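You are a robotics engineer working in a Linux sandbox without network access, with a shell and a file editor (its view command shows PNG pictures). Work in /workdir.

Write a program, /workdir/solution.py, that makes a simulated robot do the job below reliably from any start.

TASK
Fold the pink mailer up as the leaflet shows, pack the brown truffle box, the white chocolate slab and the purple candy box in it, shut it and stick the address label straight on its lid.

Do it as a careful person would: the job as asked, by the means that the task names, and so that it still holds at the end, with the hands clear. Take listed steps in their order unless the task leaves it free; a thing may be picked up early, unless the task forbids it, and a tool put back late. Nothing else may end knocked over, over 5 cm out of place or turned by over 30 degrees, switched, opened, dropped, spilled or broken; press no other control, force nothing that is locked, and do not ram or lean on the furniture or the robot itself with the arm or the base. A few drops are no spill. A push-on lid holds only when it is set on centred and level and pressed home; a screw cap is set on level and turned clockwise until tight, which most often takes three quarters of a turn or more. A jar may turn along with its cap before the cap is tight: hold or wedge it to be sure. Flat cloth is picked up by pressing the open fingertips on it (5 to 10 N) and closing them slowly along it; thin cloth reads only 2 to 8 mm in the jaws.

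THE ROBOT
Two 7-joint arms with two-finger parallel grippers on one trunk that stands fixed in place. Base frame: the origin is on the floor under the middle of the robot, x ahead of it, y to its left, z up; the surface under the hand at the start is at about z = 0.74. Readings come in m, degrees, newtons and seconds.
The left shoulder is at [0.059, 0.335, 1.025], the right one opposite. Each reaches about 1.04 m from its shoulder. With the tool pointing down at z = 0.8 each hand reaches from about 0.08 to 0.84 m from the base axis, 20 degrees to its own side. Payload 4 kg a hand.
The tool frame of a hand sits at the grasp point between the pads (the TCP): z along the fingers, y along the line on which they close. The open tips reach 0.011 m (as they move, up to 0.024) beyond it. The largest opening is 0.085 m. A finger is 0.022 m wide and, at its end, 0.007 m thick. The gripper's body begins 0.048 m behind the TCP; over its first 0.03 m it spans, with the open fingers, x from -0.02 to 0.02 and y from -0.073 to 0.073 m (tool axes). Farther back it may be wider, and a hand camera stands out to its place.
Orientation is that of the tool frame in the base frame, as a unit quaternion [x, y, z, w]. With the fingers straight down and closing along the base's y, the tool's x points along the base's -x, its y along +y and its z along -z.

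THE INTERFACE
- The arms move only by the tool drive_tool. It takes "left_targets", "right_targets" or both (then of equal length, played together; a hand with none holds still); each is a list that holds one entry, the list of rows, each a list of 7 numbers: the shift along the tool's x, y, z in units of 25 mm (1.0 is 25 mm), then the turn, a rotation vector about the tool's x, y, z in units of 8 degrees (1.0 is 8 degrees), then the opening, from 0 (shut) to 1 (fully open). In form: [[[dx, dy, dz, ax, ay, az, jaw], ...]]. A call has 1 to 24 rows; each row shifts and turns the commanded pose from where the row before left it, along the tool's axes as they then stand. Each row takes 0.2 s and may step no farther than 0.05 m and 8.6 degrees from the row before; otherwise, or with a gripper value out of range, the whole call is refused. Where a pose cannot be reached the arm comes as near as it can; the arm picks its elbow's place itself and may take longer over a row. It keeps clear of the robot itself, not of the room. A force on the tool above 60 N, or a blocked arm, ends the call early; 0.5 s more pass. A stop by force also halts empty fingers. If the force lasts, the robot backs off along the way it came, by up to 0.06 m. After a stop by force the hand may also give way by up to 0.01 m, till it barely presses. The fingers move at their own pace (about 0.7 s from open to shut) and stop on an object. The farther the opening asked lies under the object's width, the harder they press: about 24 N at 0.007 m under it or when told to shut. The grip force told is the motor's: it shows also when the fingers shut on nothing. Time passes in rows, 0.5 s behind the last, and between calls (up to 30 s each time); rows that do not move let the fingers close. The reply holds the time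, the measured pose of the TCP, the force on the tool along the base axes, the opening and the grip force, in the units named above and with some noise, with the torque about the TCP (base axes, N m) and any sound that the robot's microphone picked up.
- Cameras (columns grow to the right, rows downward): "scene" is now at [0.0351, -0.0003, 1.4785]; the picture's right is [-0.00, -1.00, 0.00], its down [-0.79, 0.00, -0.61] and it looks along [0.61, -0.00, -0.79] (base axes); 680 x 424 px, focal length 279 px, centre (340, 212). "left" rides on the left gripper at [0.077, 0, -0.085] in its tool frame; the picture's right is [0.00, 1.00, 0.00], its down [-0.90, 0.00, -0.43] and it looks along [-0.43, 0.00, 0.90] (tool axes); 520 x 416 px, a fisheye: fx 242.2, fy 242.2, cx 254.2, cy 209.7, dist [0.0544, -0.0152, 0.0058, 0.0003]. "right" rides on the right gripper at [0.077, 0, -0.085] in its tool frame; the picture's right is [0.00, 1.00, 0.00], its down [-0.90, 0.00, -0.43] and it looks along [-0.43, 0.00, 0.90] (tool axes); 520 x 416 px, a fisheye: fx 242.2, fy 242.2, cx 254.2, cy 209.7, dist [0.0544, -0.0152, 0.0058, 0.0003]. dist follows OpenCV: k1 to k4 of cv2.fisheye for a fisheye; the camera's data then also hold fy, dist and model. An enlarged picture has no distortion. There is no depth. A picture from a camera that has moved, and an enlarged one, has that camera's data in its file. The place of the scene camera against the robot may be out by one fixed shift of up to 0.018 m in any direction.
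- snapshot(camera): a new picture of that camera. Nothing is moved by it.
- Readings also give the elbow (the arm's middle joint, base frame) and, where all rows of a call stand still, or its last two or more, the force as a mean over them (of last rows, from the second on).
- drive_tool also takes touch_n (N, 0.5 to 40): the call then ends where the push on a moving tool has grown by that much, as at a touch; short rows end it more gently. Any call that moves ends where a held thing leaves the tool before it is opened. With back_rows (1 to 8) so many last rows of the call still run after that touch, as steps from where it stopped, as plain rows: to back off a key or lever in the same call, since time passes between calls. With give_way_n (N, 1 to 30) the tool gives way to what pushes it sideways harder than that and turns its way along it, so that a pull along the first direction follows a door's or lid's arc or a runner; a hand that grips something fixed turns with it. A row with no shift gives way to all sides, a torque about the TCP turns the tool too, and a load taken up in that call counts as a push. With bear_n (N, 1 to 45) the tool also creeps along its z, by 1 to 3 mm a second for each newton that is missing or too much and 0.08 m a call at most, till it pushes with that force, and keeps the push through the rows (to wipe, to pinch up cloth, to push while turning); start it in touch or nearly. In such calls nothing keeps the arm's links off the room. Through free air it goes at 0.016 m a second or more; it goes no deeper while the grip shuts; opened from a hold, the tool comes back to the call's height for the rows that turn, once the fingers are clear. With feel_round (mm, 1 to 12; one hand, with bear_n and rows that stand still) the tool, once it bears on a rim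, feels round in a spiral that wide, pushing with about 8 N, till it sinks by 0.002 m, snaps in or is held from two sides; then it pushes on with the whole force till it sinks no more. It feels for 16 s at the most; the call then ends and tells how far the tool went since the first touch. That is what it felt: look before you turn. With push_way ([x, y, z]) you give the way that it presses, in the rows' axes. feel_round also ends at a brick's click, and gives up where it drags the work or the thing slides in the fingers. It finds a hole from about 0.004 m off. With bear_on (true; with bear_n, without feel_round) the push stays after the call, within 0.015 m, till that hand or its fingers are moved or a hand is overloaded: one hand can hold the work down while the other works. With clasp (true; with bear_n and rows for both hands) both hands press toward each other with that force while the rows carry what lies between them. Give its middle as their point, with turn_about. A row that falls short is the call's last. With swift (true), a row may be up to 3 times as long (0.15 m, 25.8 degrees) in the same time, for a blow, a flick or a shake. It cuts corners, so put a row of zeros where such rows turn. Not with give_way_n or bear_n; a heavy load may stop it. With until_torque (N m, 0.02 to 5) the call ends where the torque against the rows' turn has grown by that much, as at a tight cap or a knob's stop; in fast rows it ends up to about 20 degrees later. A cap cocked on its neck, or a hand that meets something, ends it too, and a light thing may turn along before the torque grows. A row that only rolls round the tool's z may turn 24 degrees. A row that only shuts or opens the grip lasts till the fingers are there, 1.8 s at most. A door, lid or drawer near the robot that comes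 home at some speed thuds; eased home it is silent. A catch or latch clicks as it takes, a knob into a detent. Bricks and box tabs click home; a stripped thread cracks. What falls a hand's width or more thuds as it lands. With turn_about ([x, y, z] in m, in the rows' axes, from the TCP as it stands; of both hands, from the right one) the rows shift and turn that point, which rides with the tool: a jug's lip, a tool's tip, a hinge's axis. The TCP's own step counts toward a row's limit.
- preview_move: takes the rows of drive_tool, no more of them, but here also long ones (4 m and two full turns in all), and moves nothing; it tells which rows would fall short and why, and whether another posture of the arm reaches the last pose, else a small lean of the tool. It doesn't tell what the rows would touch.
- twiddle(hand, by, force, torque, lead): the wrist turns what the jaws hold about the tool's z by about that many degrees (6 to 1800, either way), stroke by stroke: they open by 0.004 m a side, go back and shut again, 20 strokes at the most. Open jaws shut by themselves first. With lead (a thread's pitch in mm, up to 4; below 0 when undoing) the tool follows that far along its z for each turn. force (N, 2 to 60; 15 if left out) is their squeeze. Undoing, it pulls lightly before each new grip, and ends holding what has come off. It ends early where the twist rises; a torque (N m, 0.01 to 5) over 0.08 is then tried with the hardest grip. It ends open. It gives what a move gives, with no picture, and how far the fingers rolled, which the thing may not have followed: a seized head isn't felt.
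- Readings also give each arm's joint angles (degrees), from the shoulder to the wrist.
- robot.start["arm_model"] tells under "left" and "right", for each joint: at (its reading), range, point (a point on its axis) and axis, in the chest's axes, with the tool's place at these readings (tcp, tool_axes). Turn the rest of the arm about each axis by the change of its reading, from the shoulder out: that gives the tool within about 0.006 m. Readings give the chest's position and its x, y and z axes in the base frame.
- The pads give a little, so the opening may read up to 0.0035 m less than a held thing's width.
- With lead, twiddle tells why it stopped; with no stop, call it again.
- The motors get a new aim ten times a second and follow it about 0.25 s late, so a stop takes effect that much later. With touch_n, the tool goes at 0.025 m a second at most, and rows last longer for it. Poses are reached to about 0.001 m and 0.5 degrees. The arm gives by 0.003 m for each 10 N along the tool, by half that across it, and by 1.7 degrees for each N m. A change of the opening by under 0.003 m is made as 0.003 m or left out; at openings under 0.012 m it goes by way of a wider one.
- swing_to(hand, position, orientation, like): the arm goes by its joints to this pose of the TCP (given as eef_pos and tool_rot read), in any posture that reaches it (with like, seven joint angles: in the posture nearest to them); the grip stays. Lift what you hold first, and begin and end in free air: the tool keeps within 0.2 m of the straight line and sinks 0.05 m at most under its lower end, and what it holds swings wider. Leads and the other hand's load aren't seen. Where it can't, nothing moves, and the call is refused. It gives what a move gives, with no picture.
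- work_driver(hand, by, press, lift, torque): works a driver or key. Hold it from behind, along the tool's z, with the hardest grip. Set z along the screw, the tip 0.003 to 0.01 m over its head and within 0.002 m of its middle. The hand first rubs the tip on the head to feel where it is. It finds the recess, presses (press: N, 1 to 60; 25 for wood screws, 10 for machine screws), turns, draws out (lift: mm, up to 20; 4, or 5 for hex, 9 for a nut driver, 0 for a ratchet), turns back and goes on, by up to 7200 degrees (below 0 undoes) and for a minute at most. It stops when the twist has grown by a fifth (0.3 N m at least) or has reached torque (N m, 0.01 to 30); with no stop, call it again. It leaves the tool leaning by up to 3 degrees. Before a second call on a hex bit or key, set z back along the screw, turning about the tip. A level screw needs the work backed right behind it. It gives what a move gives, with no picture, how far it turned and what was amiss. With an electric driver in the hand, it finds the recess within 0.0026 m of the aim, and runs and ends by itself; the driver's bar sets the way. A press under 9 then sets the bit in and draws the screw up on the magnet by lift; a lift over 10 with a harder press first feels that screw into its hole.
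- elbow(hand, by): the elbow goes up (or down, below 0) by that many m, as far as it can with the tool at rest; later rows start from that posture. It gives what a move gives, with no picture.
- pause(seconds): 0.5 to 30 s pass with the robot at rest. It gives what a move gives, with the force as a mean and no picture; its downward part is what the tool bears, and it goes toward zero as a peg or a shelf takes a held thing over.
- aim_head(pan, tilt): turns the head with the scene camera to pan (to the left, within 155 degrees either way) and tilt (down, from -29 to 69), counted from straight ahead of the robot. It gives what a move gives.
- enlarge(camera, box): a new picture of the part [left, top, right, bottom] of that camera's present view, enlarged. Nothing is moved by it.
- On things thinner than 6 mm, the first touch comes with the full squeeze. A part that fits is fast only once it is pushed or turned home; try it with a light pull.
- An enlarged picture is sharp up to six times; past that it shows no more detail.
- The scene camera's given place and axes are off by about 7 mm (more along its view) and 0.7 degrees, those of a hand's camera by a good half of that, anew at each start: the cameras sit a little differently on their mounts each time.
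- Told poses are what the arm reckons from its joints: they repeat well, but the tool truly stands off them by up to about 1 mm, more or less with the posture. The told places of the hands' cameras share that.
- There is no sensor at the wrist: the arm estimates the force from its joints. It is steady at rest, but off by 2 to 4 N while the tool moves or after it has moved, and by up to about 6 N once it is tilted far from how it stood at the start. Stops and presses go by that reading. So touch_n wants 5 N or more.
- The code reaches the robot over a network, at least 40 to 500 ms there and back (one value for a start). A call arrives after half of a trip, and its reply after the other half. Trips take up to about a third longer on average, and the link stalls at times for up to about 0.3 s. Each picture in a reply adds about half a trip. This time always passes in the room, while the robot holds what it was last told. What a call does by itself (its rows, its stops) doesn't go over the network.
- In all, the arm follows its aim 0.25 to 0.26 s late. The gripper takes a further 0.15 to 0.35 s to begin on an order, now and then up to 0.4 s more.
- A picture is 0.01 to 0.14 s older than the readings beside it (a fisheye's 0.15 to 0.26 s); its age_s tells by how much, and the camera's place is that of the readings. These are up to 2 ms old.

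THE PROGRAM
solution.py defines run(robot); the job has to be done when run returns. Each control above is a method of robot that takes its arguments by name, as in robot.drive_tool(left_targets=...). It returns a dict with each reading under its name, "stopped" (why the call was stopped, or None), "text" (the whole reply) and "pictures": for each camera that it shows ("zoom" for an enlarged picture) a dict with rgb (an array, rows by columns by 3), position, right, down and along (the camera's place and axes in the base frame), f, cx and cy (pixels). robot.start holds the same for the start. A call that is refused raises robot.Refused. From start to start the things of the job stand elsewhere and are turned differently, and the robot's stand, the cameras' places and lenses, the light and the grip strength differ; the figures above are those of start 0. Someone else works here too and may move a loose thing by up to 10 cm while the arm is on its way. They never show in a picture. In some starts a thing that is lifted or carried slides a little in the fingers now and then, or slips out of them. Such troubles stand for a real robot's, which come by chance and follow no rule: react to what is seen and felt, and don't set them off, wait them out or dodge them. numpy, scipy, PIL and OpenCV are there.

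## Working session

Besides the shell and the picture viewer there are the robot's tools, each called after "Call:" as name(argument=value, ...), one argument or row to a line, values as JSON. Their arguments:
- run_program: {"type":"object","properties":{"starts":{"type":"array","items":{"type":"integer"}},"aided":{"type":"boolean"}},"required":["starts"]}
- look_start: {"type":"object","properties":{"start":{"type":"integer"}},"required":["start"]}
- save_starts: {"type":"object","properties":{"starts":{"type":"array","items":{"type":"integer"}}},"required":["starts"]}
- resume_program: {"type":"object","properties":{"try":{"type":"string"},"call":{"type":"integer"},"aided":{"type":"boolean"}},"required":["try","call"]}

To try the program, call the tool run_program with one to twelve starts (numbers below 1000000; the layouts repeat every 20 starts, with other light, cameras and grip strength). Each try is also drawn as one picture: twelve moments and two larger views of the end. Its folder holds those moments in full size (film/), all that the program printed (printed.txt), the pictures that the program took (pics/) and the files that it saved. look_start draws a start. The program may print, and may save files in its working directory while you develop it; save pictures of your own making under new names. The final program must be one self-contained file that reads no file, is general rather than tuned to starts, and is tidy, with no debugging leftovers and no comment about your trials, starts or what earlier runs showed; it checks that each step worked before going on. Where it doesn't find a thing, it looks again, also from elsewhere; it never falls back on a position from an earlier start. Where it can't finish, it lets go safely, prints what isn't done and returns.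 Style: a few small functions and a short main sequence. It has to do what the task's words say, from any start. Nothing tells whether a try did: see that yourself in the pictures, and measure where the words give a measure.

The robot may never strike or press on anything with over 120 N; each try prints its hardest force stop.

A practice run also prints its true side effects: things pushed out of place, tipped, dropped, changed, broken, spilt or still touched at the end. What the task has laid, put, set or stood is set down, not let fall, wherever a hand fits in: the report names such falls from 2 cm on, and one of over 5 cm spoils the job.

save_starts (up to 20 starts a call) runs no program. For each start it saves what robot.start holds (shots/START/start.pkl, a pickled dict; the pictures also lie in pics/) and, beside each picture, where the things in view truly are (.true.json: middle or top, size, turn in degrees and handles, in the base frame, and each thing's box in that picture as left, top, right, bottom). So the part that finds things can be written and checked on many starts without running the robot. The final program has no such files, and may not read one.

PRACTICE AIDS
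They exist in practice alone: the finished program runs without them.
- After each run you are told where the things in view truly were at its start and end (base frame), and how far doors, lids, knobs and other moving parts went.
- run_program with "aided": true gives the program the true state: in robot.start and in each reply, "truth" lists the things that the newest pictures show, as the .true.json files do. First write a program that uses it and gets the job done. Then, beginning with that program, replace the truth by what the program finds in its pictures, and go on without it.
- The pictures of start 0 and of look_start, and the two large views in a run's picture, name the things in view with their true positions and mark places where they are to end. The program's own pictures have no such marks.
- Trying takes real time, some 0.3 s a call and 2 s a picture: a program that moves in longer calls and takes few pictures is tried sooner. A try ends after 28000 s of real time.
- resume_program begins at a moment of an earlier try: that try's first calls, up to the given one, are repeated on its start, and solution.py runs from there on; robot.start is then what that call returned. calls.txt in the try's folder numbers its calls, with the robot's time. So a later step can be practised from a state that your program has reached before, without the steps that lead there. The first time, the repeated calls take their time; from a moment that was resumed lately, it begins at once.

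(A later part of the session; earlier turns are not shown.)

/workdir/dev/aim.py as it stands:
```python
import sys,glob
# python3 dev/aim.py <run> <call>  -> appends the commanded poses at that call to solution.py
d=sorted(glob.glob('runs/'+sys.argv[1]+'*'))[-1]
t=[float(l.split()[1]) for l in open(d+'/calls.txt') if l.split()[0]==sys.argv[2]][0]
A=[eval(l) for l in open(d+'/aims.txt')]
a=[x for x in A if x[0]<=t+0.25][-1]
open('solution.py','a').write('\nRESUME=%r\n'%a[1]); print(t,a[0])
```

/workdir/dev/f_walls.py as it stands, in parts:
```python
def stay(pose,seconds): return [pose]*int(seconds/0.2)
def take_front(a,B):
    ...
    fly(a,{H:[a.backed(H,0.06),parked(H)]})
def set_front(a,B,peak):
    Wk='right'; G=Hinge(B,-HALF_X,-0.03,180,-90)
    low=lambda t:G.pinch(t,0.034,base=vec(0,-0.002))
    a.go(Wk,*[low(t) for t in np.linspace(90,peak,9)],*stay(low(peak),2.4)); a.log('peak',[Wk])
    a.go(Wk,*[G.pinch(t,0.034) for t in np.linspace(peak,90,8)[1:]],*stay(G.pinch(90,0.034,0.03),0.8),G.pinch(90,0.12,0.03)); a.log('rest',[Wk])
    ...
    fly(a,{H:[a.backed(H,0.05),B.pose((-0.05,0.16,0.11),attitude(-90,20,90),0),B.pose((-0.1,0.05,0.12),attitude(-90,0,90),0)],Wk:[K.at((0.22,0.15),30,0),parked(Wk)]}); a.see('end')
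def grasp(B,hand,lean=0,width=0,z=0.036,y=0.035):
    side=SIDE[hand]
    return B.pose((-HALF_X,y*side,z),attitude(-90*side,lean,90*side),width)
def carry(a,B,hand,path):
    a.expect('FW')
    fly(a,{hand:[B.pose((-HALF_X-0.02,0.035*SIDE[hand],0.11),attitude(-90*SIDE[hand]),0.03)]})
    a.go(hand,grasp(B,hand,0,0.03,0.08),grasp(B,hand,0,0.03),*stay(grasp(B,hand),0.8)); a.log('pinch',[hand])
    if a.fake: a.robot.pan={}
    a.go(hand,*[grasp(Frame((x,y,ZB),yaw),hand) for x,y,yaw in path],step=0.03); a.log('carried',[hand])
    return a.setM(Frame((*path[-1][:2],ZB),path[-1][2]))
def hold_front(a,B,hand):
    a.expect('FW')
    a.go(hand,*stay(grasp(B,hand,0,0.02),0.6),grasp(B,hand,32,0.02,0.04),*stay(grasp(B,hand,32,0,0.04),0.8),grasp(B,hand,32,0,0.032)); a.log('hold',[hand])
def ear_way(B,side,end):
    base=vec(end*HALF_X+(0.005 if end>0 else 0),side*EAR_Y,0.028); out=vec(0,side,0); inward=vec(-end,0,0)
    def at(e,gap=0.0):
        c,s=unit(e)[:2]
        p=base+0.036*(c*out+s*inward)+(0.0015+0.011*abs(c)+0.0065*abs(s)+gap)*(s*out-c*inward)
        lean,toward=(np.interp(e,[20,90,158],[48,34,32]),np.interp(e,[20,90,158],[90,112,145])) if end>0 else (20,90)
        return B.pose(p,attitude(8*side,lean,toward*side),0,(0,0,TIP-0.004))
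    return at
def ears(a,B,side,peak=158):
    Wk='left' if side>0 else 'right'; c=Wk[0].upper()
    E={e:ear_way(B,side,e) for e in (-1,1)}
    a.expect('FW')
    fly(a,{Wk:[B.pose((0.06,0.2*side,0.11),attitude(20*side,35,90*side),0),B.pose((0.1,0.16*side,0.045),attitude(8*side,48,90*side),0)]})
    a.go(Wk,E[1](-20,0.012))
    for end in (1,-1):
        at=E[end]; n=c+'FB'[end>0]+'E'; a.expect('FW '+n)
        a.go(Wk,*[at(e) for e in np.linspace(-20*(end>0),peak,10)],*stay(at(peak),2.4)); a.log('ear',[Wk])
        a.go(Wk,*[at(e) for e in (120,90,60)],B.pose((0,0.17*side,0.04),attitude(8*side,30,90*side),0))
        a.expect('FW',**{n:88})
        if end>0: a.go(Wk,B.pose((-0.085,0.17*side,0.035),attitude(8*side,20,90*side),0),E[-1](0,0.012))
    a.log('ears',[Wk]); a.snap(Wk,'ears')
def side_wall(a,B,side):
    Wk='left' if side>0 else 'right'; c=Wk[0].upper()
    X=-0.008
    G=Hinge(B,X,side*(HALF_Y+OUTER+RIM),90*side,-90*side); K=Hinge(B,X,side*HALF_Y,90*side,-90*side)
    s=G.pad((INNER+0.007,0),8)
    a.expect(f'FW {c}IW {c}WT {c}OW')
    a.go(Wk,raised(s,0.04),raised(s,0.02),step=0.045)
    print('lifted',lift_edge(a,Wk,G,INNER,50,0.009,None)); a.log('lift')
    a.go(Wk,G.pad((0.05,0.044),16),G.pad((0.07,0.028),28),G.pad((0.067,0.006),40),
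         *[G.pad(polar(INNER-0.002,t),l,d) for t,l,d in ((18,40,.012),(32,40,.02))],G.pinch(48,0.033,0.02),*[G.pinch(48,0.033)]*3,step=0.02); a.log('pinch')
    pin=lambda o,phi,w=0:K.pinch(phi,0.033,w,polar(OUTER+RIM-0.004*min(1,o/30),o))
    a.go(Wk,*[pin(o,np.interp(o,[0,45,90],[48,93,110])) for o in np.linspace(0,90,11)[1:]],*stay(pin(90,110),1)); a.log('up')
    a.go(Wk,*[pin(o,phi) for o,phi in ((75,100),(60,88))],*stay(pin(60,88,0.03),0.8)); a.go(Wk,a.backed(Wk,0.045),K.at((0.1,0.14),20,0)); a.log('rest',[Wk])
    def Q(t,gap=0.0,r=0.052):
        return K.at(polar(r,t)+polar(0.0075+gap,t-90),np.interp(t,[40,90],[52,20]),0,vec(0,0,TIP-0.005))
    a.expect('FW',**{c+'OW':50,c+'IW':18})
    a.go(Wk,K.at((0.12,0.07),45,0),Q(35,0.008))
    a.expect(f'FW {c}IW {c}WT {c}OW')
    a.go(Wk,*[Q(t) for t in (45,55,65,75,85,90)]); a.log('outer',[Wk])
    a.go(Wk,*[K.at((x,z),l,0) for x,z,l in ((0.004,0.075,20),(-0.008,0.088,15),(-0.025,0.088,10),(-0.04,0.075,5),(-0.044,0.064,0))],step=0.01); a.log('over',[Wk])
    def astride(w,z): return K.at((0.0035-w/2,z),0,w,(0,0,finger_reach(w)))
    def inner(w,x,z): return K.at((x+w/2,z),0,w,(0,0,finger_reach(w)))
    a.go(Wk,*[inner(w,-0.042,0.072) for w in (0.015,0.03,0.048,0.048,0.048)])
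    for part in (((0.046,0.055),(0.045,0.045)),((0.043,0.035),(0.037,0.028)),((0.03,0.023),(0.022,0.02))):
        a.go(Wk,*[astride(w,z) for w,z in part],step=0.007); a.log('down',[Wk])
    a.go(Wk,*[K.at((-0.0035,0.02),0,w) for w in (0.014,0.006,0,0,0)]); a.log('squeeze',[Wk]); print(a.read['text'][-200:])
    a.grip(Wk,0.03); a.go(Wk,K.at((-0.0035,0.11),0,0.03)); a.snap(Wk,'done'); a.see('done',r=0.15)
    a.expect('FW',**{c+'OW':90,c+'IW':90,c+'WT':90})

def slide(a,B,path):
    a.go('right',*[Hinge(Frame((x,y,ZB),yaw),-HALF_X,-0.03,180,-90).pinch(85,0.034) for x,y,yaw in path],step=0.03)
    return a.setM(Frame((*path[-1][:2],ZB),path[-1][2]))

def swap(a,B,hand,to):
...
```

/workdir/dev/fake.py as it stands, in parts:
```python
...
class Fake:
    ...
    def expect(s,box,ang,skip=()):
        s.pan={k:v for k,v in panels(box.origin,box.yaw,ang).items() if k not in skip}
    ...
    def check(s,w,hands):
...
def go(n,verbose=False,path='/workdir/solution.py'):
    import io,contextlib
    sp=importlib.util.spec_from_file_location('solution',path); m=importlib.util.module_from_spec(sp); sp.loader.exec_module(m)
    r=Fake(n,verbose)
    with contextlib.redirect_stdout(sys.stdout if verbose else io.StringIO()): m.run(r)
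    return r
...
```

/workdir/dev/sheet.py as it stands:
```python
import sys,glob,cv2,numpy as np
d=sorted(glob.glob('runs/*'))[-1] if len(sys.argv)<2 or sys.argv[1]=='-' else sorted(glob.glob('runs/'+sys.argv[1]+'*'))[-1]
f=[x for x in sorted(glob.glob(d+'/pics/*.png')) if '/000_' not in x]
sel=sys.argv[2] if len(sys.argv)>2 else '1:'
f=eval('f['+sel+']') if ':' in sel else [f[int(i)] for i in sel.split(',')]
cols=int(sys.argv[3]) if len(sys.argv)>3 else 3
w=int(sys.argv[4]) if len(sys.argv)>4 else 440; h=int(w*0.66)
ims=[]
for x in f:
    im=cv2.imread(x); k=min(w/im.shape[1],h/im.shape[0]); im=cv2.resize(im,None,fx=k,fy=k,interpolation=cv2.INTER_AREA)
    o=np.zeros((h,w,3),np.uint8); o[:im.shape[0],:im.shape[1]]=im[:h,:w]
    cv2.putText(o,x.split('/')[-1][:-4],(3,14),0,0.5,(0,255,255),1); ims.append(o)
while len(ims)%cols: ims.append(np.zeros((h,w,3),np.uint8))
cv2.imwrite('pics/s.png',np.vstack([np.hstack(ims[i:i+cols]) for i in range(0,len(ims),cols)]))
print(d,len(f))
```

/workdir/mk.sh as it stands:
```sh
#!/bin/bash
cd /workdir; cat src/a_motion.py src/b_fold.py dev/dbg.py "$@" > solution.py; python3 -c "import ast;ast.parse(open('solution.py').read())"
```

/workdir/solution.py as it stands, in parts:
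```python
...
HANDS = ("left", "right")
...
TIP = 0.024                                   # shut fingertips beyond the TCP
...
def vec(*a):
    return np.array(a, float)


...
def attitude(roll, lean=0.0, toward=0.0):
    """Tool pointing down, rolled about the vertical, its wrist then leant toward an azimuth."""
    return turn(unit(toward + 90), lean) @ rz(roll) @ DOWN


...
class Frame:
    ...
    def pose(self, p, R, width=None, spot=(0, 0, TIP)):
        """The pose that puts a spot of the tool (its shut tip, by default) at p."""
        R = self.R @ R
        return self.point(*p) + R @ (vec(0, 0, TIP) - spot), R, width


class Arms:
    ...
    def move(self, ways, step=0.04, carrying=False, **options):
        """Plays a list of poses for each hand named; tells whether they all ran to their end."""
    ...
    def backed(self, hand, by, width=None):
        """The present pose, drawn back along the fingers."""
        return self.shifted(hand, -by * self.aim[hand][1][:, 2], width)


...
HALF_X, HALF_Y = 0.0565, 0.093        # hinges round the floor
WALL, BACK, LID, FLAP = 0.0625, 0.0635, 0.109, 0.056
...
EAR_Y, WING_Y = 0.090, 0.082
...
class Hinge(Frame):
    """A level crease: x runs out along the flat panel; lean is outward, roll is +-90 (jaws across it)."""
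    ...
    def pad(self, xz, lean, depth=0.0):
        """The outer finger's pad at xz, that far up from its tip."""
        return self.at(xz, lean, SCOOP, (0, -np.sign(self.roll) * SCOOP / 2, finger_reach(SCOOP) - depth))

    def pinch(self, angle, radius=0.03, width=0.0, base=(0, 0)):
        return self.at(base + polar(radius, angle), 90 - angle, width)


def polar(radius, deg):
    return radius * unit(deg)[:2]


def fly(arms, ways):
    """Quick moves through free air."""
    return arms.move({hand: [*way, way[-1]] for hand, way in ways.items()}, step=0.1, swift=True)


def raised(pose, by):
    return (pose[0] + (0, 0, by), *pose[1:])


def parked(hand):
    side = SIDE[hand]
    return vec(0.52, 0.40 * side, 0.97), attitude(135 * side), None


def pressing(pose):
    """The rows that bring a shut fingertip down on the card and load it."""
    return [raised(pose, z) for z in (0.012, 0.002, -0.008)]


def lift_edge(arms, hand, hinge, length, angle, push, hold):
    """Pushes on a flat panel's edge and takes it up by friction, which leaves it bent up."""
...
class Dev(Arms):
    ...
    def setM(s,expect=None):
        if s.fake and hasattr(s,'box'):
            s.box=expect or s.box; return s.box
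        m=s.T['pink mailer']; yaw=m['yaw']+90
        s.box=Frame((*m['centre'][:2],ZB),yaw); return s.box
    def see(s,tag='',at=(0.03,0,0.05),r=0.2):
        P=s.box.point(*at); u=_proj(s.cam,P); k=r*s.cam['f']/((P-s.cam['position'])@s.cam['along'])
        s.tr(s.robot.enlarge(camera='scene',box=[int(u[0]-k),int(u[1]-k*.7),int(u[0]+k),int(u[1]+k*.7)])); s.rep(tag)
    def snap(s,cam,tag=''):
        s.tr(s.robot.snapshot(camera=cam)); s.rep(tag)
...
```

Call:
resume_program(
  try="031_start9",
  call=30,
  aided=true,
)

```text
start 9: the program ran to its end; ended at 210 s after 65 calls; force stops 0; side effects: gift mailer front is still touched; picture: runs/032_start9/film.png
truly, at the start (base frame, m): pink mailer middle [0.549, -0.051, 0.749], turned 0.0 degrees; brown truffle box middle [0.639, 0.343, 0.757], turned 98.0 degrees; pink mailer inside top [0.549, -0.047, 0.751], turned 0.0 degrees; white chocolate slab middle [0.476, 0.308, 0.756], turned -105.0 degrees; purple candy box middle [0.374, 0.26, 0.757], turned 17.0 degrees; address label middle [0.513, -0.34, 0.824], turned -90.0 degrees; pink mailer front wall middle [0.55, -0.139, 0.749], turned to 0.0 degrees (shut 90.0, open 0.0); pink mailer left front ear middle [0.435, -0.138, 0.749], turned to -0.0 degrees (shut 90.0, open 0.0); parcel board middle [0.56, -0.02, 0.744], turned -90.0 degrees; pink mailer left outer wall middle [0.424, -0.052, 0.749], turned to -0.0 degrees (shut 90.0, open 0.0); pink mailer right front ear middle [0.665, -0.137, 0.749], turned to -0.0 degrees (shut 90.0, open 0.0); pink mailer left wall top middle [0.389, -0.052, 0.749], turned to -0.0 degrees (shut 90.0, open 0.0); pink mailer right outer wall middle [0.674, -0.05, 0.749], turned to 0.0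 degrees (shut 90.0, open 0.0); pink mailer back wall middle [0.548, 0.037, 0.749], turned to -0.0 degrees (shut 90.0, open 0.0); label feeder middle [0.571, -0.34, 0.785], turned -90.0 degrees; pink mailer left back ear middle [0.433, 0.035, 0.749], turned to 0.0 degrees (shut 90.0, open 0.0)
truly, at the end (base frame, m): pink mailer middle [0.451, 0.058, 0.75], turned -95.0 degrees; brown truffle box middle [0.639, 0.343, 0.757], turned 98.0 degrees; pink mailer inside top [0.455, 0.057, 0.751], turned -95.0 degrees; white chocolate slab middle [0.476, 0.308, 0.756], turned -105.0 degrees; purple candy box middle [0.374, 0.26, 0.757], turned 17.0 degrees; address label middle [0.513, -0.34, 0.823], turned -90.0 degrees; pink mailer front wall middle [0.394, 0.063, 0.781], turned to 89.5 degrees (shut 90.0, open 0.0); pink mailer left front ear middle [0.428, 0.151, 0.78], turned to 87.1 degrees (shut 90.0, open 0.0); pink mailer right inner wall middle [0.44, -0.057, 0.824], turned to 62.8 degrees (shut 90.0, open 0.0); pink mailer left inner wall middle [0.462, 0.174, 0.822], turned to 64.8 degrees (shut 90.0, open 0.0); pink mailer left outer wall middle [0.462, 0.173, 0.772], turned to 45.5 degrees (shut 90.0, open 0.0); pink mailer right wall top middle [0.438, -0.079, 0.799], turned to 26.0 degrees (shut 90.0, open 0.0); pink mailer right front ear middle [0.411, -0.03, 0.78], turned to 86.8 degrees (shut 90.0, open 0.0); pink mailer right back ear middle [0.486, -0.04, 0.787], turned to 80.5 degrees (shut 90.0, open 0.0); pink mailer left wall top middle [0.464, 0.196, 0.798], turned to 27.5 degrees (shut 90.0, open 0.0); pink mailer right lid wing middle [0.54, -0.056, 0.86], turned to 1.3 degrees (shut 90.0, open 0.0)
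truly, parts that move: pink mailer front wall turns from 90 (shut) to 0 (open) degrees: 0 at the start, 0 to 142.2 on the way, 89.5 at the end; pink mailer left front ear turns from 90 (shut) to 0 (open) degrees: -0 at the start, -12.1 to 157.3 on the way, 87.1 at the end; pink mailer left outer wall turns from 90 (shut) to 0 (open) degrees: -0 at the start, -0.1 to 90.5 on the way, 45.5 at the end; pink mailer right front ear turns from 90 (shut) to 0 (open) degrees: -0 at the start, -12.1 to 156.7 on the way, 86.8 at the end; pink mailer left wall top turns from 90 (shut) to 0 (open) degrees: -0 at the start, -0 to 54.7 on the way, 27.5 at the end; pink mailer right outer wall turns from 90 (shut) to 0 (open) degrees: 0 at the start, -0.1 to 90.4 on the way, 48.5 at the end; pink mailer back wall turns from 90 (shut) to 0 (open) degrees: -0 at the start, -0 to 148.3 on the way, 67.9 at the end; pink mailer left back ear turns from 90 (shut) to 0 (open) degrees: 0 at the start, -27 to 146.9 on the way, 80.4 at the end
0, 1, -2] w 0.0
 SEE ears [0.451, 0.061, 0.75] -95.0 0 FW=90 LFE=87 LIW=65 LOW=46 LWT=28 RBE=80 RFE=87 RIW=1 ROW=0 RWT=1
 SEE ears [0.451, 0.061, 0.75] -95.0 0 FW=90 LFE=87 LIW=65 LOW=46 LWT=28 RBE=80 RFE=87 RIW=1 ROW=0 RWT=1
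lifted True
lift t178 l [-56.7, 33.3, 36.9] F [3, 2, 12] w 2.9 r [-7.3, -176.2, 45.4] F [0, -8, 7] w 52.0
 SEE lift [0.451, 0.062, 0.749] -95.0 0 FW=90 LFE=87 LIW=65 LOW=46 LWT=28 RBE=80 RFE=87 RIW=38 ROW=-0 RWT=11
pinch t182 l [-56.7, 32.8, 36.7] F [2, 0, 11] w 2.9 r [-8.5, -181.7, 28.0] F [0, 6, -1] w 3.2
 SEE pinch [0.451, 0.061, 0.75] -95.0 0 FW=90 LBE=80 LFE=87 LIW=65 LOW=46 LWT=28 RFE=87 RIW=33 ROW=4 RWT=9
up t187 l [-55.9, 32.6, 36.4] F [1, -2, 15] w 2.9 r [-7.7, -82.7, 98.7] F [0, -2, -2] w 2.9
 SEE up [0.452, 0.061, 0.75] -95.0 0 FW=90 LFE=87 LIW=65 LOW=46 LWT=28 RBE=90 RFE=90 RIW=16 ROW=90 RWT=3
rest t191 r [-7.7, -193.0, 142.4] F [0, 2, -1] w 0.0
 SEE rest [0.452, 0.061, 0.75] -95.0 0 BW=68 FW=90 LBE=80 LFE=87 LIW=65 LOW=46 LWT=28 RFE=87 RIW=16 RWT=1
outer t195 r [-7.1, -101.9, 49.9] F [1, -5, -2] w 0.0
 SEE outer [0.452, 0.061, 0.75] -95.0 0 FW=90 LFE=87 LIW=65 LOW=46 LWT=28 RBE=90 RFE=91 RIW=16 ROW=90 RWT=1
over t198 r [-7.9, -48.5, 67.9] F [0, 0, 2] w 0.0
 SEE over [0.452, 0.061, 0.749] -95.0 0 FW=90 LFE=87 LIW=65 LOW=46 LWT=28 RBE=98 RFE=90 RIW=39 ROW=90 RWT=53
down t201 r [-6.9, -73.2, 47.0] F [0, 0, 3] w 45.6
 SEE down [0.452, 0.061, 0.749] -95.0 0 FW=90 LFE=87 LIW=65 LOW=46 LWT=28 RBE=95 RFE=90 RIW=73 ROW=90 RWT=46
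down t202 r [-6.9, -75.0, 39.5] F [-2, 1, 17] w 39.2
 SEE down [0.452, 0.061, 0.749] -95.0 0 FW=90 LFE=87 LIW=65 LOW=46 LWT=28 RBE=93 RFE=92 RIW=96 ROW=90 RWT=37
down t204 r [-6.7, -78.4, 38.3] F [-5, 4, 28] w 32.8
 SEE down [0.452, 0.061, 0.749] -95.0 0 FW=90 LFE=87 LIW=65 LOW=46 LWT=28 RBE=89 RFE=90 RIW=109 ROW=89 RWT=30
squeeze t206 r [-6.7, -78.5, 38.4] F [-4, 9, 26] w 32.3
 SEE squeeze [0.452, 0.061, 0.749] -95.0 0 FW=90 LFE=87 LIW=65 LOW=46 LWT=28 RBE=89 RFE=90 RIW=111 ROW=90 RWT=28
 allow a turn about the tool's z of: [360.0, -90.0]
chest position: [-0.0003, 0.0001, 1.0248]
chest axes: [[1.0, 0.0, 0.0006], [0.0, 1.0, -0.0001], [-0.0006, 0.0001, 1.0]]
head pan, tilt: [-2.3, 58.0]
NOTE stopped in row 3 (right hand): the held thing left the tool; the commanded pose is now the measured one []
 SEE done [0.451, 0.058, 0.75] -95.0 0 FW=90 LFE=87 LIW=65 LOW=46 LWT=28 RBE=80 RFE=87 RIW=63 RLW=1 RWT=26
 SEE done [0.451, 0.058, 0.75] -95.0 0 FW=89 LFE=87 LIW=65 LOW=46 LWT=28 RBE=80 RFE=87 RIW=63 RLW=1 RWT=26
```

```bash
cd /workdir; head -36 runs/032_start9/printed.txt | cut -c1-200;  python3 dev/sheet.py 032 2: 4 330
```

```text
ear t93 l [37.0, 62.3, 24.4] F [1, 1, -2] w 0.0
 SEE ear [0.443, -0.057, 0.749] -86.0 0 BW=77 FW=89 LBE=147 LFE=-1 LLW=80 LOW=0 LWT=1 RFE=-1 ROW=0
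ear t102 l [-29.8, 61.2, 24.1] F [1, -2, -2] w 0.0
 SEE ear [0.442, -0.056, 0.749] -85.0 0 BW=76 FW=89 LBE=81 LFE=157 LIW=-0 LLW=51 LOW=0 LWT=1 RFE=-1 ROW=0
ears t103 l [0.2, 170.4, 40.4] F [1, -2, -2] w 0.0
 SEE ears [0.442, -0.056, 0.749] -85.0 0 BW=76 FW=89 LBE=81 LFE=87 LIW=-0 LLW=51 LOW=0 LWT=1 RFE=-1 ROW=0
 SEE ears [0.442, -0.056, 0.749] -85.0 0 BW=76 FW=89 LBE=81 LFE=87 LIW=-0 LLW=51 LOW=0 LWT=1 RFE=-1 ROW=0
lifted True
lift t110 l [-7.3, 177.9, 44.6] F [2, 10, 6] w 51.5 r [-57.7, -32.5, 40.2] F [-1, 0, 14] w 2.9
 SEE lift [0.442, -0.056, 0.749] -85.0 0 BW=76 FW=89 LBE=81 LFE=87 LIW=37 LLW=51 LOW=-0 LWT=10 RFE=-1 ROW=0
pinch t113 l [-8.3, 182.2, 27.4] F [2, -7, 0] w 2.9 r [-57.7, -32.2, 40.1] F [-1, -1, 15] w 2.9
 SEE pinch [0.442, -0.056, 0.749] -85.0 0 BW=76 FW=89 LBE=81 LFE=87 LIW=34 LOW=4 LWT=10 RFE=-1 ROW=0 RWT=-0
up t118 l [-8.0, 83.9, 98.1] F [2, 3, -3] w 2.9 r [-57.4, -31.5, 40.0] F [-1, 2, 15] w 2.9
 SEE up [0.442, -0.055, 0.75] -85.0 0 FW=90 LBE=90 LFE=90 LIW=17 LLW=106 LOW=90 LWT=3 L=0 RFE=-1 ROW=0
rest t122 l [-7.7, 193.3, 142.2] F [2, -1, 0] w 0.0
 SEE rest [0.442, -0.055, 0.749] -85.0 0 BW=71 FW=89 LFE=87 LIW=16 LLW=56 LWT=1 RBE=-10 RFE=-1 ROW=0 RWT=-0
outer t126 l [-7.8, 103.3, 48.2] F [2, 6, -5] w 0.0
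 SEE outer [0.442, -0.055, 0.75] -85.0 0 BW=71 FW=89 LBE=90 LFE=92 LIW=16 LLW=56 LOW=90 LWT=1 RFE=-1 ROW=0
over t129 l [-8.0, 49.3, 66.9] F [2, 0, 2] w 0.0
 SEE over [0.442, -0.055, 0.749] -85.0 0 BW=71 FW=89 LBE=98 LFE=90 LIW=39 LLW=56 LOW=90 LWT=55 RFE=-1 ROW=0
down t132 l [-7.7, 74.7, 45.5] F [1, -1, 0] w 45.1
 SEE down [0.442, -0.055, 0.749] -85.0 0 BW=71 FW=89 LBE=95 LFE=90 LIW=73 LLW=56 LOW=90 LWT=48 RFE=-1 ROW=0
down t134 l [-7.5, 77.7, 35.9] F [1, 2, 16] w 35.5
 SEE down [0.442, -0.055, 0.749] -85.0 0 BW=71 FW=89 LBE=92 LFE=90 LIW=101 LLW=56 LOW=90 LWT=37 RFE=-1 ROW=0
NOTE stopped in row 2 (left hand): the held thing left the tool; the commanded pose is now the measured one []
down t136 l [-7.6, 79.6, 29.5] F [-3, -6, 14] w 33.3
 SEE down [0.442, -0.055, 0.75] -85.0 0 BW=71 FW=89 LBE=89 LFE=90 LIW=114 LLW=56 LOW=90 LWT=32 RFE=-1 ROW=0
squeeze t138 l [-7.6, 80.0, 29.7] F [-1, -10, 12] w 32.3
 SEE squeeze [0.442, -0.055, 0.75] -85.0 0 BW=72 FW=89 LBE=89 LFE=90 LIW=114 LLW=56 LOW=90 LWT=32 RFE=-1 ROW=0
allow a turn about the tool's z of: [90.0, -360.0]
chest position: [-0.0002, -0.0001, 1.0248]
chest axes: [[1.0, 0.0, 0.0002], [0.0, 1.0, 0.0002], [-0.0002, -0.0002, 1.0]]
head pan, tilt: [-2.3, 58.0]
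NOTE stopped in row 3 (left hand): the held thing left the tool; the commanded pose is now the measured one []
 SEE done [0.443, -0.053, 0.753] -85.0 2 BW=71 FW=89 LBE=81 LFE=87 LIW=65 LLW=56 LOW=51 LWT=27 RFE=-1 ROW=2
 SEE done [0.443, -0.052, 0.753] -85.0 2 BW=71 FW=89 LBE=81 LFE=87 LIW=65 LLW=56 LOW=51 LWT=27 RFE=-1 ROW=2
runs/032_start9 5
```

View /workdir/pics/s.png

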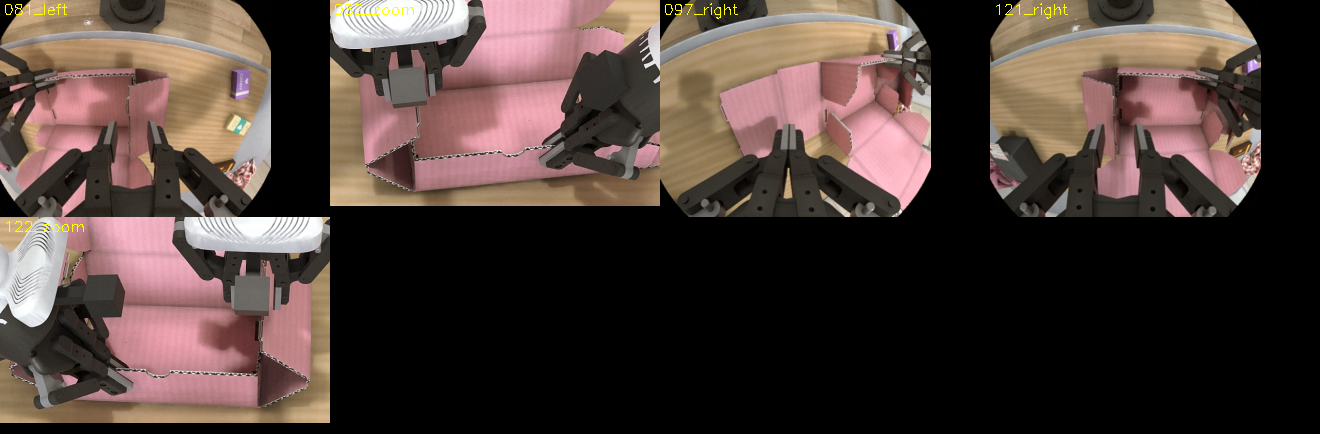

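```bash
cd /workdir
python3 - <<'EOF'
s=open('dev/f_walls.py').read()
old=s[s.index("def set_front"):s.index("def grasp(")]
new='''def press_way(K):
    def Q(t,gap=0.0,r=0.05):
        lean=np.interp(t,[30,60,90,140,170],[54,60,50,26,10])
        return K.at(polar(r,t)+polar(np.interp(t,[90,170],[0.0075,0.002])+gap,t-90),lean,0,vec(0,0,TIP-np.interp(t,[90,170],[0.005,0.001])))
    return Q
def side_hold(B,x): return B.pose((x,0.148,0),attitude(-90,27,90),0)
def back_wall(a,B,peak):
    H,Wk='right','left'; Y=0.01
    hold=side_hold(B,-0.022)
    G=Hinge(B,HALF_X+BACK+LID,Y,0,90); K=Hinge(B,HALF_X,Y,0,90); Q=press_way(K)
    s=G.pad((FLAP+0.007,0),8)
    a.expect('TF L BW LLW RLW LBE RBE FW',FW=45)
    a.go(H,*stay((None,None,0.03),0.6),a.backed(H,0.045))
    a.expect('TF L BW LLW RLW LBE RBE',FW=45)
    fly(a,{H:[raised(hold,0.08),raised(hold,0.04)],Wk:[raised(s,0.12),raised(s,0.03)]})
    print('lifted',lift_edge(a,Wk,G,FLAP,50,0.009,hold)); a.log('lift')
    a.go(Wk,G.pad((0.046,0.04),16),G.pad((0.064,0.028),28),G.pad((0.062,0.006),40),
      *[G.pad(polar(FLAP-0.002,t),l,d) for t,l,d in ((22,40,.014),(32,40,.02))],G.pinch(48,0.028,0.02),*[G.pinch(48,0.028)]*3,step=0.02); a.log('pinch')
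    pin=lambda b,l,f,w=0:K.pinch(b+l+f,0.028,w,polar(BACK,b)+polar(LID,b+l))
    a.go(Wk,*[pin(102*t,12*min(1,4*t),48-50*t) for t in np.linspace(0,1,13)[1:]],*stay(pin(102,12,-2),1)); a.log('swing')
    a.go(Wk,*[pin(b,12,0) for b in (88,78,68)],*stay(pin(68,12,0,0.03),0.8))
    a.expect('',BW=56,TF=10)
    fly(a,{Wk:[a.backed(Wk,0.05),K.at((0.23,0.2),45,0),K.at((0.17,0.095),63,0)]}); a.log('rest1',[Wk])
    a.go(Wk,Q(55,0.010))
    a.expect('TF L BW LLW RLW LBE RBE')
    if a.fake:
        for b in range(60,171,10): a.expect('TF L BW',BW=b,L=0); a.robot.check('sweep%d'%b,['right'])
        a.expect('TF L BW LLW RLW LBE RBE')
    a.go(Wk,*[Q(t) for t in np.linspace(60,peak,13)]); a.log('peak'); a.snap(Wk,'peak')
    a.go(Wk,*stay(Q(peak),3)); a.log('held',[Wk])
    a.go(Wk,*[Q(t) for t in np.linspace(peak,90,7)[1:]],K.at((0.08,0.08),50,0)); a.log('rest',[Wk])
    a.expect('',BW=96,L=0,FW=35,LBE=-22,RBE=-22)
def front_press(a,B,peak):
    H,Wk='left','right'
    hold=side_hold(B,0.012)
    K=Hinge(B,-HALF_X,0.03,180,-90); Q=press_way(K)
    fly(a,{Wk:[a.backed(Wk,0.08),K.at((0.08,0.11),30,0),K.at((0.085,0.04),52,0)],H:[B.pose((0.16,0.2,0.1),attitude(-90,27,70),0),B.pose((0.1,0.2,0.1),attitude(-90,27,90),0)]})
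    fly(a,{H:[B.pose((0.012,0.18,0.08),attitude(-90,27,90),0),raised(hold,0.03)]}); a.see('between')
    a.move({H:pressing(hold),Wk:[K.at((0.078,0.016),54,0),Q(28,0.002,0.054)]})
    a.expect('FW LFE RFE')
    if a.fake:
        for b in range(60,171,10): a.expect('FW',FW=b,LFE=min(0,(135-b)*1.3)); a.robot.check('sweep%d'%b,['left'])
        a.expect('FW LFE RFE')
    a.go(Wk,*[Q(t) for t in np.linspace(36,peak,15)]); a.log('peak'); a.snap(Wk,'peak')
    a.go(Wk,*stay(Q(peak),2)); a.log('held',[Wk])
    a.go(Wk,*[Q(t) for t in np.linspace(peak,80,7)[1:]]); a.log('rest',[Wk])
    a.expect('',FW=90,LFE=-20,RFE=-20)
    fly(a,{H:[a.backed(H,0.08),B.pose((0.2,0.25,0.15),attitude(-45,0,90),0),parked(H)],Wk:[K.at((0.03,0.09),25,0)]}); a.log('end')
'''
s=s.replace(old,new)
s=s.replace("base=vec(end*HALF_X+(0.005 if end>0 else 0),side*EAR_Y,0.028); out","base=vec(end*HALF_X,side*EAR_Y,0.028); out")
s=s.replace("(np.interp(e,[20,90,158],[48,34,32]),np.interp(e,[20,90,158],[90,112,145]))","(np.interp(e,[70,110,160],[52,40,34]),np.interp(e,[70,110,160],[92,125,145]))")
s=s.replace("B.pose((0.06,0.2*side,0.11),attitude(20*side,35,90*side),0),B.pose((0.1,0.16*side,0.045),attitude(8*side,48,90*side),0)]})\n    a.go(Wk,E[1](-20,0.012))","B.pose((0.09,0.22*side,0.1),attitude(25*side,40,90*side),0),B.pose((0.11,0.16*side,0.05),attitude(15*side,52,90*side),0)]})\n    a.go(Wk,E[1](-28,0.008))")
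s=s.replace("for e in np.linspace(-20*(end>0),peak,10)]","for e in np.linspace(-20,peak+8*(end>0),10)]")
s=s.replace("a.go(Wk,B.pose((-0.085,0.17*side,0.035),attitude(8*side,20,90*side),0),E[-1](0,0.012))","a.go(Wk,B.pose((-0.1,0.17*side,0.035),attitude(8*side,20,90*side),0),E[-1](-28,0.008))")
s=s.replace("at=E[end]; n=c+'FB'[end>0]+'E'; a.expect('FW '+n)","at=E[end]; n=c+'FB'[end>0]+'E'; a.expect('FW '+n,BW=96 if end>0 and side>0 else 91)")
s=s.replace("    X=-0.008\n","    X=-0.014\n")
open('dev/f_walls.py','w').write(s)
EOF
cat > dev/e4.py <<'EOF'
def run(robot):
    a=Dev(robot); B=a.box; bx,by=0.56,-0.02
    take_front(a,B); B=slide(a,B,[(0.53,by-0.05,90)])
    back_wall(a,B,173); B=a.setM()
    front_press(a,B,168); B=a.setM()
    B=carry(a,B,'right',[(0.48,by-0.03,60),(0.45,by-0.02,25),(0.44,by-0.03,5)])
    hold_front(a,B,'right'); B=a.setM()
    ears(a,B,1); B=a.setM()
    side_wall(a,B,1); B=a.setM()
    if not a.fake and a.T['pink mailer left outer wall']['now']<80: return
    B=swap(a,B,'left',(0.45,by+0.08,-5))
    ears(a,B,-1); B=a.setM()
    side_wall(a,B,-1)
    a.go('left',*stay((None,None,0.03),0.6),a.backed('left',0.07)); fly(a,{h:[parked(h)] for h in HANDS}); a.see('box')
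EOF
python3 - <<'EOF'
s=open('/workdir/dev/f_walls.py').read()
s=s.replace(".pinch(85,0.034) for x,y,yaw in path],step=0.03)\n",".pinch(76,0.034) for x,y,yaw in path],step=0.03); a.log('slid')\n")
open('/workdir/dev/f_walls.py','w').write(s)
EOF
./mk.sh dev/f_walls.py dev/e4.py; time python3 dev/fake.py 9 | cut -c1-200
```

```text
time [211]
back_wall:302 | left IK -37 ALL
back_wall:302 | left j4 margin 0 ALL
back_wall:302 | left j4 2 ALL
back_wall:306 | left link-L -4 ALL
front_press:319 | left j4 margin 1 ALL
front_press:319 | right palm-label feeder -8 ALL
front_press:319 | right palm-address label -7 ALL
front_press:321 | right body-label feeder -14 ALL
front_press:321 | right palm-address label -8 ALL
front_press:321 | right body-address label -7 ALL
front_press:321 | right tip-FW 2 ALL
front_press:326 | right body-label feeder -8 ALL
front_press:326 | right body-address label -2 ALL
front_press:326 | right palm-label feeder -8 ALL
front_press:326 | right cam-address label -0 ALL
ears:356 | left IK -4 ALL
ears:356 | left j7 margin 0 ALL
ears:357 | left link-LBE 2 ALL
ears:361 | left link-LLW 1 ALL
side_wall:376 | left block-TF -1 ALL
side_wall:377 | left block-TF -1 ALL
side_wall:383 | left tip-LFE -0 ALL
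side_wall:384 | left tip-LFE 2 ALL
side_wall:384 | left block-TF 0 ALL
side_wall:387 | left block-TF 2 ALL
side_wall:390 | left tip-LFE -4 ALL
side_wall:391 | left block-TF 2 ALL
ears:357 | right link-RBE 1 ALL
side_wall:376 | right block-TF -1 ALL
side_wall:377 | right block-TF -1 ALL
side_wall:383 | right tip-RFE -0 ALL
side_wall:384 | right tip-RFE 2 ALL
side_wall:384 | right block-TF 0 ALL
side_wall:387 | right block-TF 2 ALL
side_wall:390 | right tip-RFE -4 ALL
side_wall:391 | right block-TF 2 ALL
real	0m8.593s
user	0m8.523s
sys	0m0.109s
```

```bash
cd /workdir; python3 - <<'EOF'
s=open('dev/f_walls.py').read()
s=s.replace("def press_way(K):","def press_way(K,most):").replace("lean=np.interp(t,[30,60,90,140,170],[54,60,50,26,10])","lean=min(most,np.interp(t,[60,90,140,170],[64,52,26,10]))")
s=s.replace("K=Hinge(B,HALF_X,Y,0,90); Q=press_way(K)","K=Hinge(B,HALF_X,Y,0,90); Q=press_way(K,90)")
s=s.replace("K=Hinge(B,-HALF_X,0.03,180,-90); Q=press_way(K)","K=Hinge(B,-HALF_X,0.05,180,-90); Q=press_way(K,35)")
s=s.replace("pin(102*t,12*min(1,4*t),48-50*t)","pin(95*t,10*min(1,4*t),48-50*t)").replace("stay(pin(102,12,-2),1)","stay(pin(95,10,-2),1.6)").replace("pin(b,12,0) for b in (88,78,68)],*stay(pin(68,12,0,0.03),0.8)","pin(b,10,0) for b in (85,75,66)],*stay(pin(66,10,0,0.03),0.8)")
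s=s.replace("K.at((0.08,0.11),30,0),K.at((0.085,0.04),52,0)]","K.at((0.07,0.11),25,0),K.at((0.075,0.04),30,0)]").replace("Wk:[K.at((0.078,0.016),54,0),Q(28,0.002,0.054)]})\n    a.expect('FW LFE RFE')","Wk:[K.at((0.07,0.01),30,0)]})\n    a.expect('FW LFE RFE')")
s=s.replace("np.linspace(36,peak,15)","np.linspace(22,peak,16)")
s=s.replace("    X=-0.014\n","    X=-0.02\n")
s=s.replace("B.pose((0.16,0.2,0.1),attitude(-90,27,70),0),B.pose((0.1,0.2,0.1),attitude(-90,27,90),0)","B.pose((0.14,0.19,0.07),attitude(-90,15,70),0),B.pose((0.08,0.19,0.06),attitude(-90,20,90),0)").replace("B.pose((0.012,0.18,0.08),attitude(-90,27,90),0)","B.pose((0.012,0.18,0.05),attitude(-90,25,90),0)")
open('dev/f_walls.py','w').write(s)
EOF
./mk.sh dev/f_walls.py dev/e4.py; time python3 dev/fake.py 9 | cut -c1-200
```

```text
time [208]
back_wall:306 | left link-L 2 ALL
front_press:319 | right link-address label 8 ALL
ears:356 | left j7 margin 0 ALL
ears:357 | left link-LBE 2 ALL
ears:361 | left link-LLW 1 ALL
side_wall:383 | left tip-LFE -1 ALL
side_wall:384 | left tip-LFE -0 ALL
side_wall:390 | left tip-LFE -4 ALL
ears:357 | right link-RBE 1 ALL
side_wall:383 | right tip-RFE -1 ALL
side_wall:384 | right tip-RFE -0 ALL
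side_wall:390 | right tip-RFE -4 ALL
real	0m8.527s
user	0m8.625s
sys	0m0.058s
```

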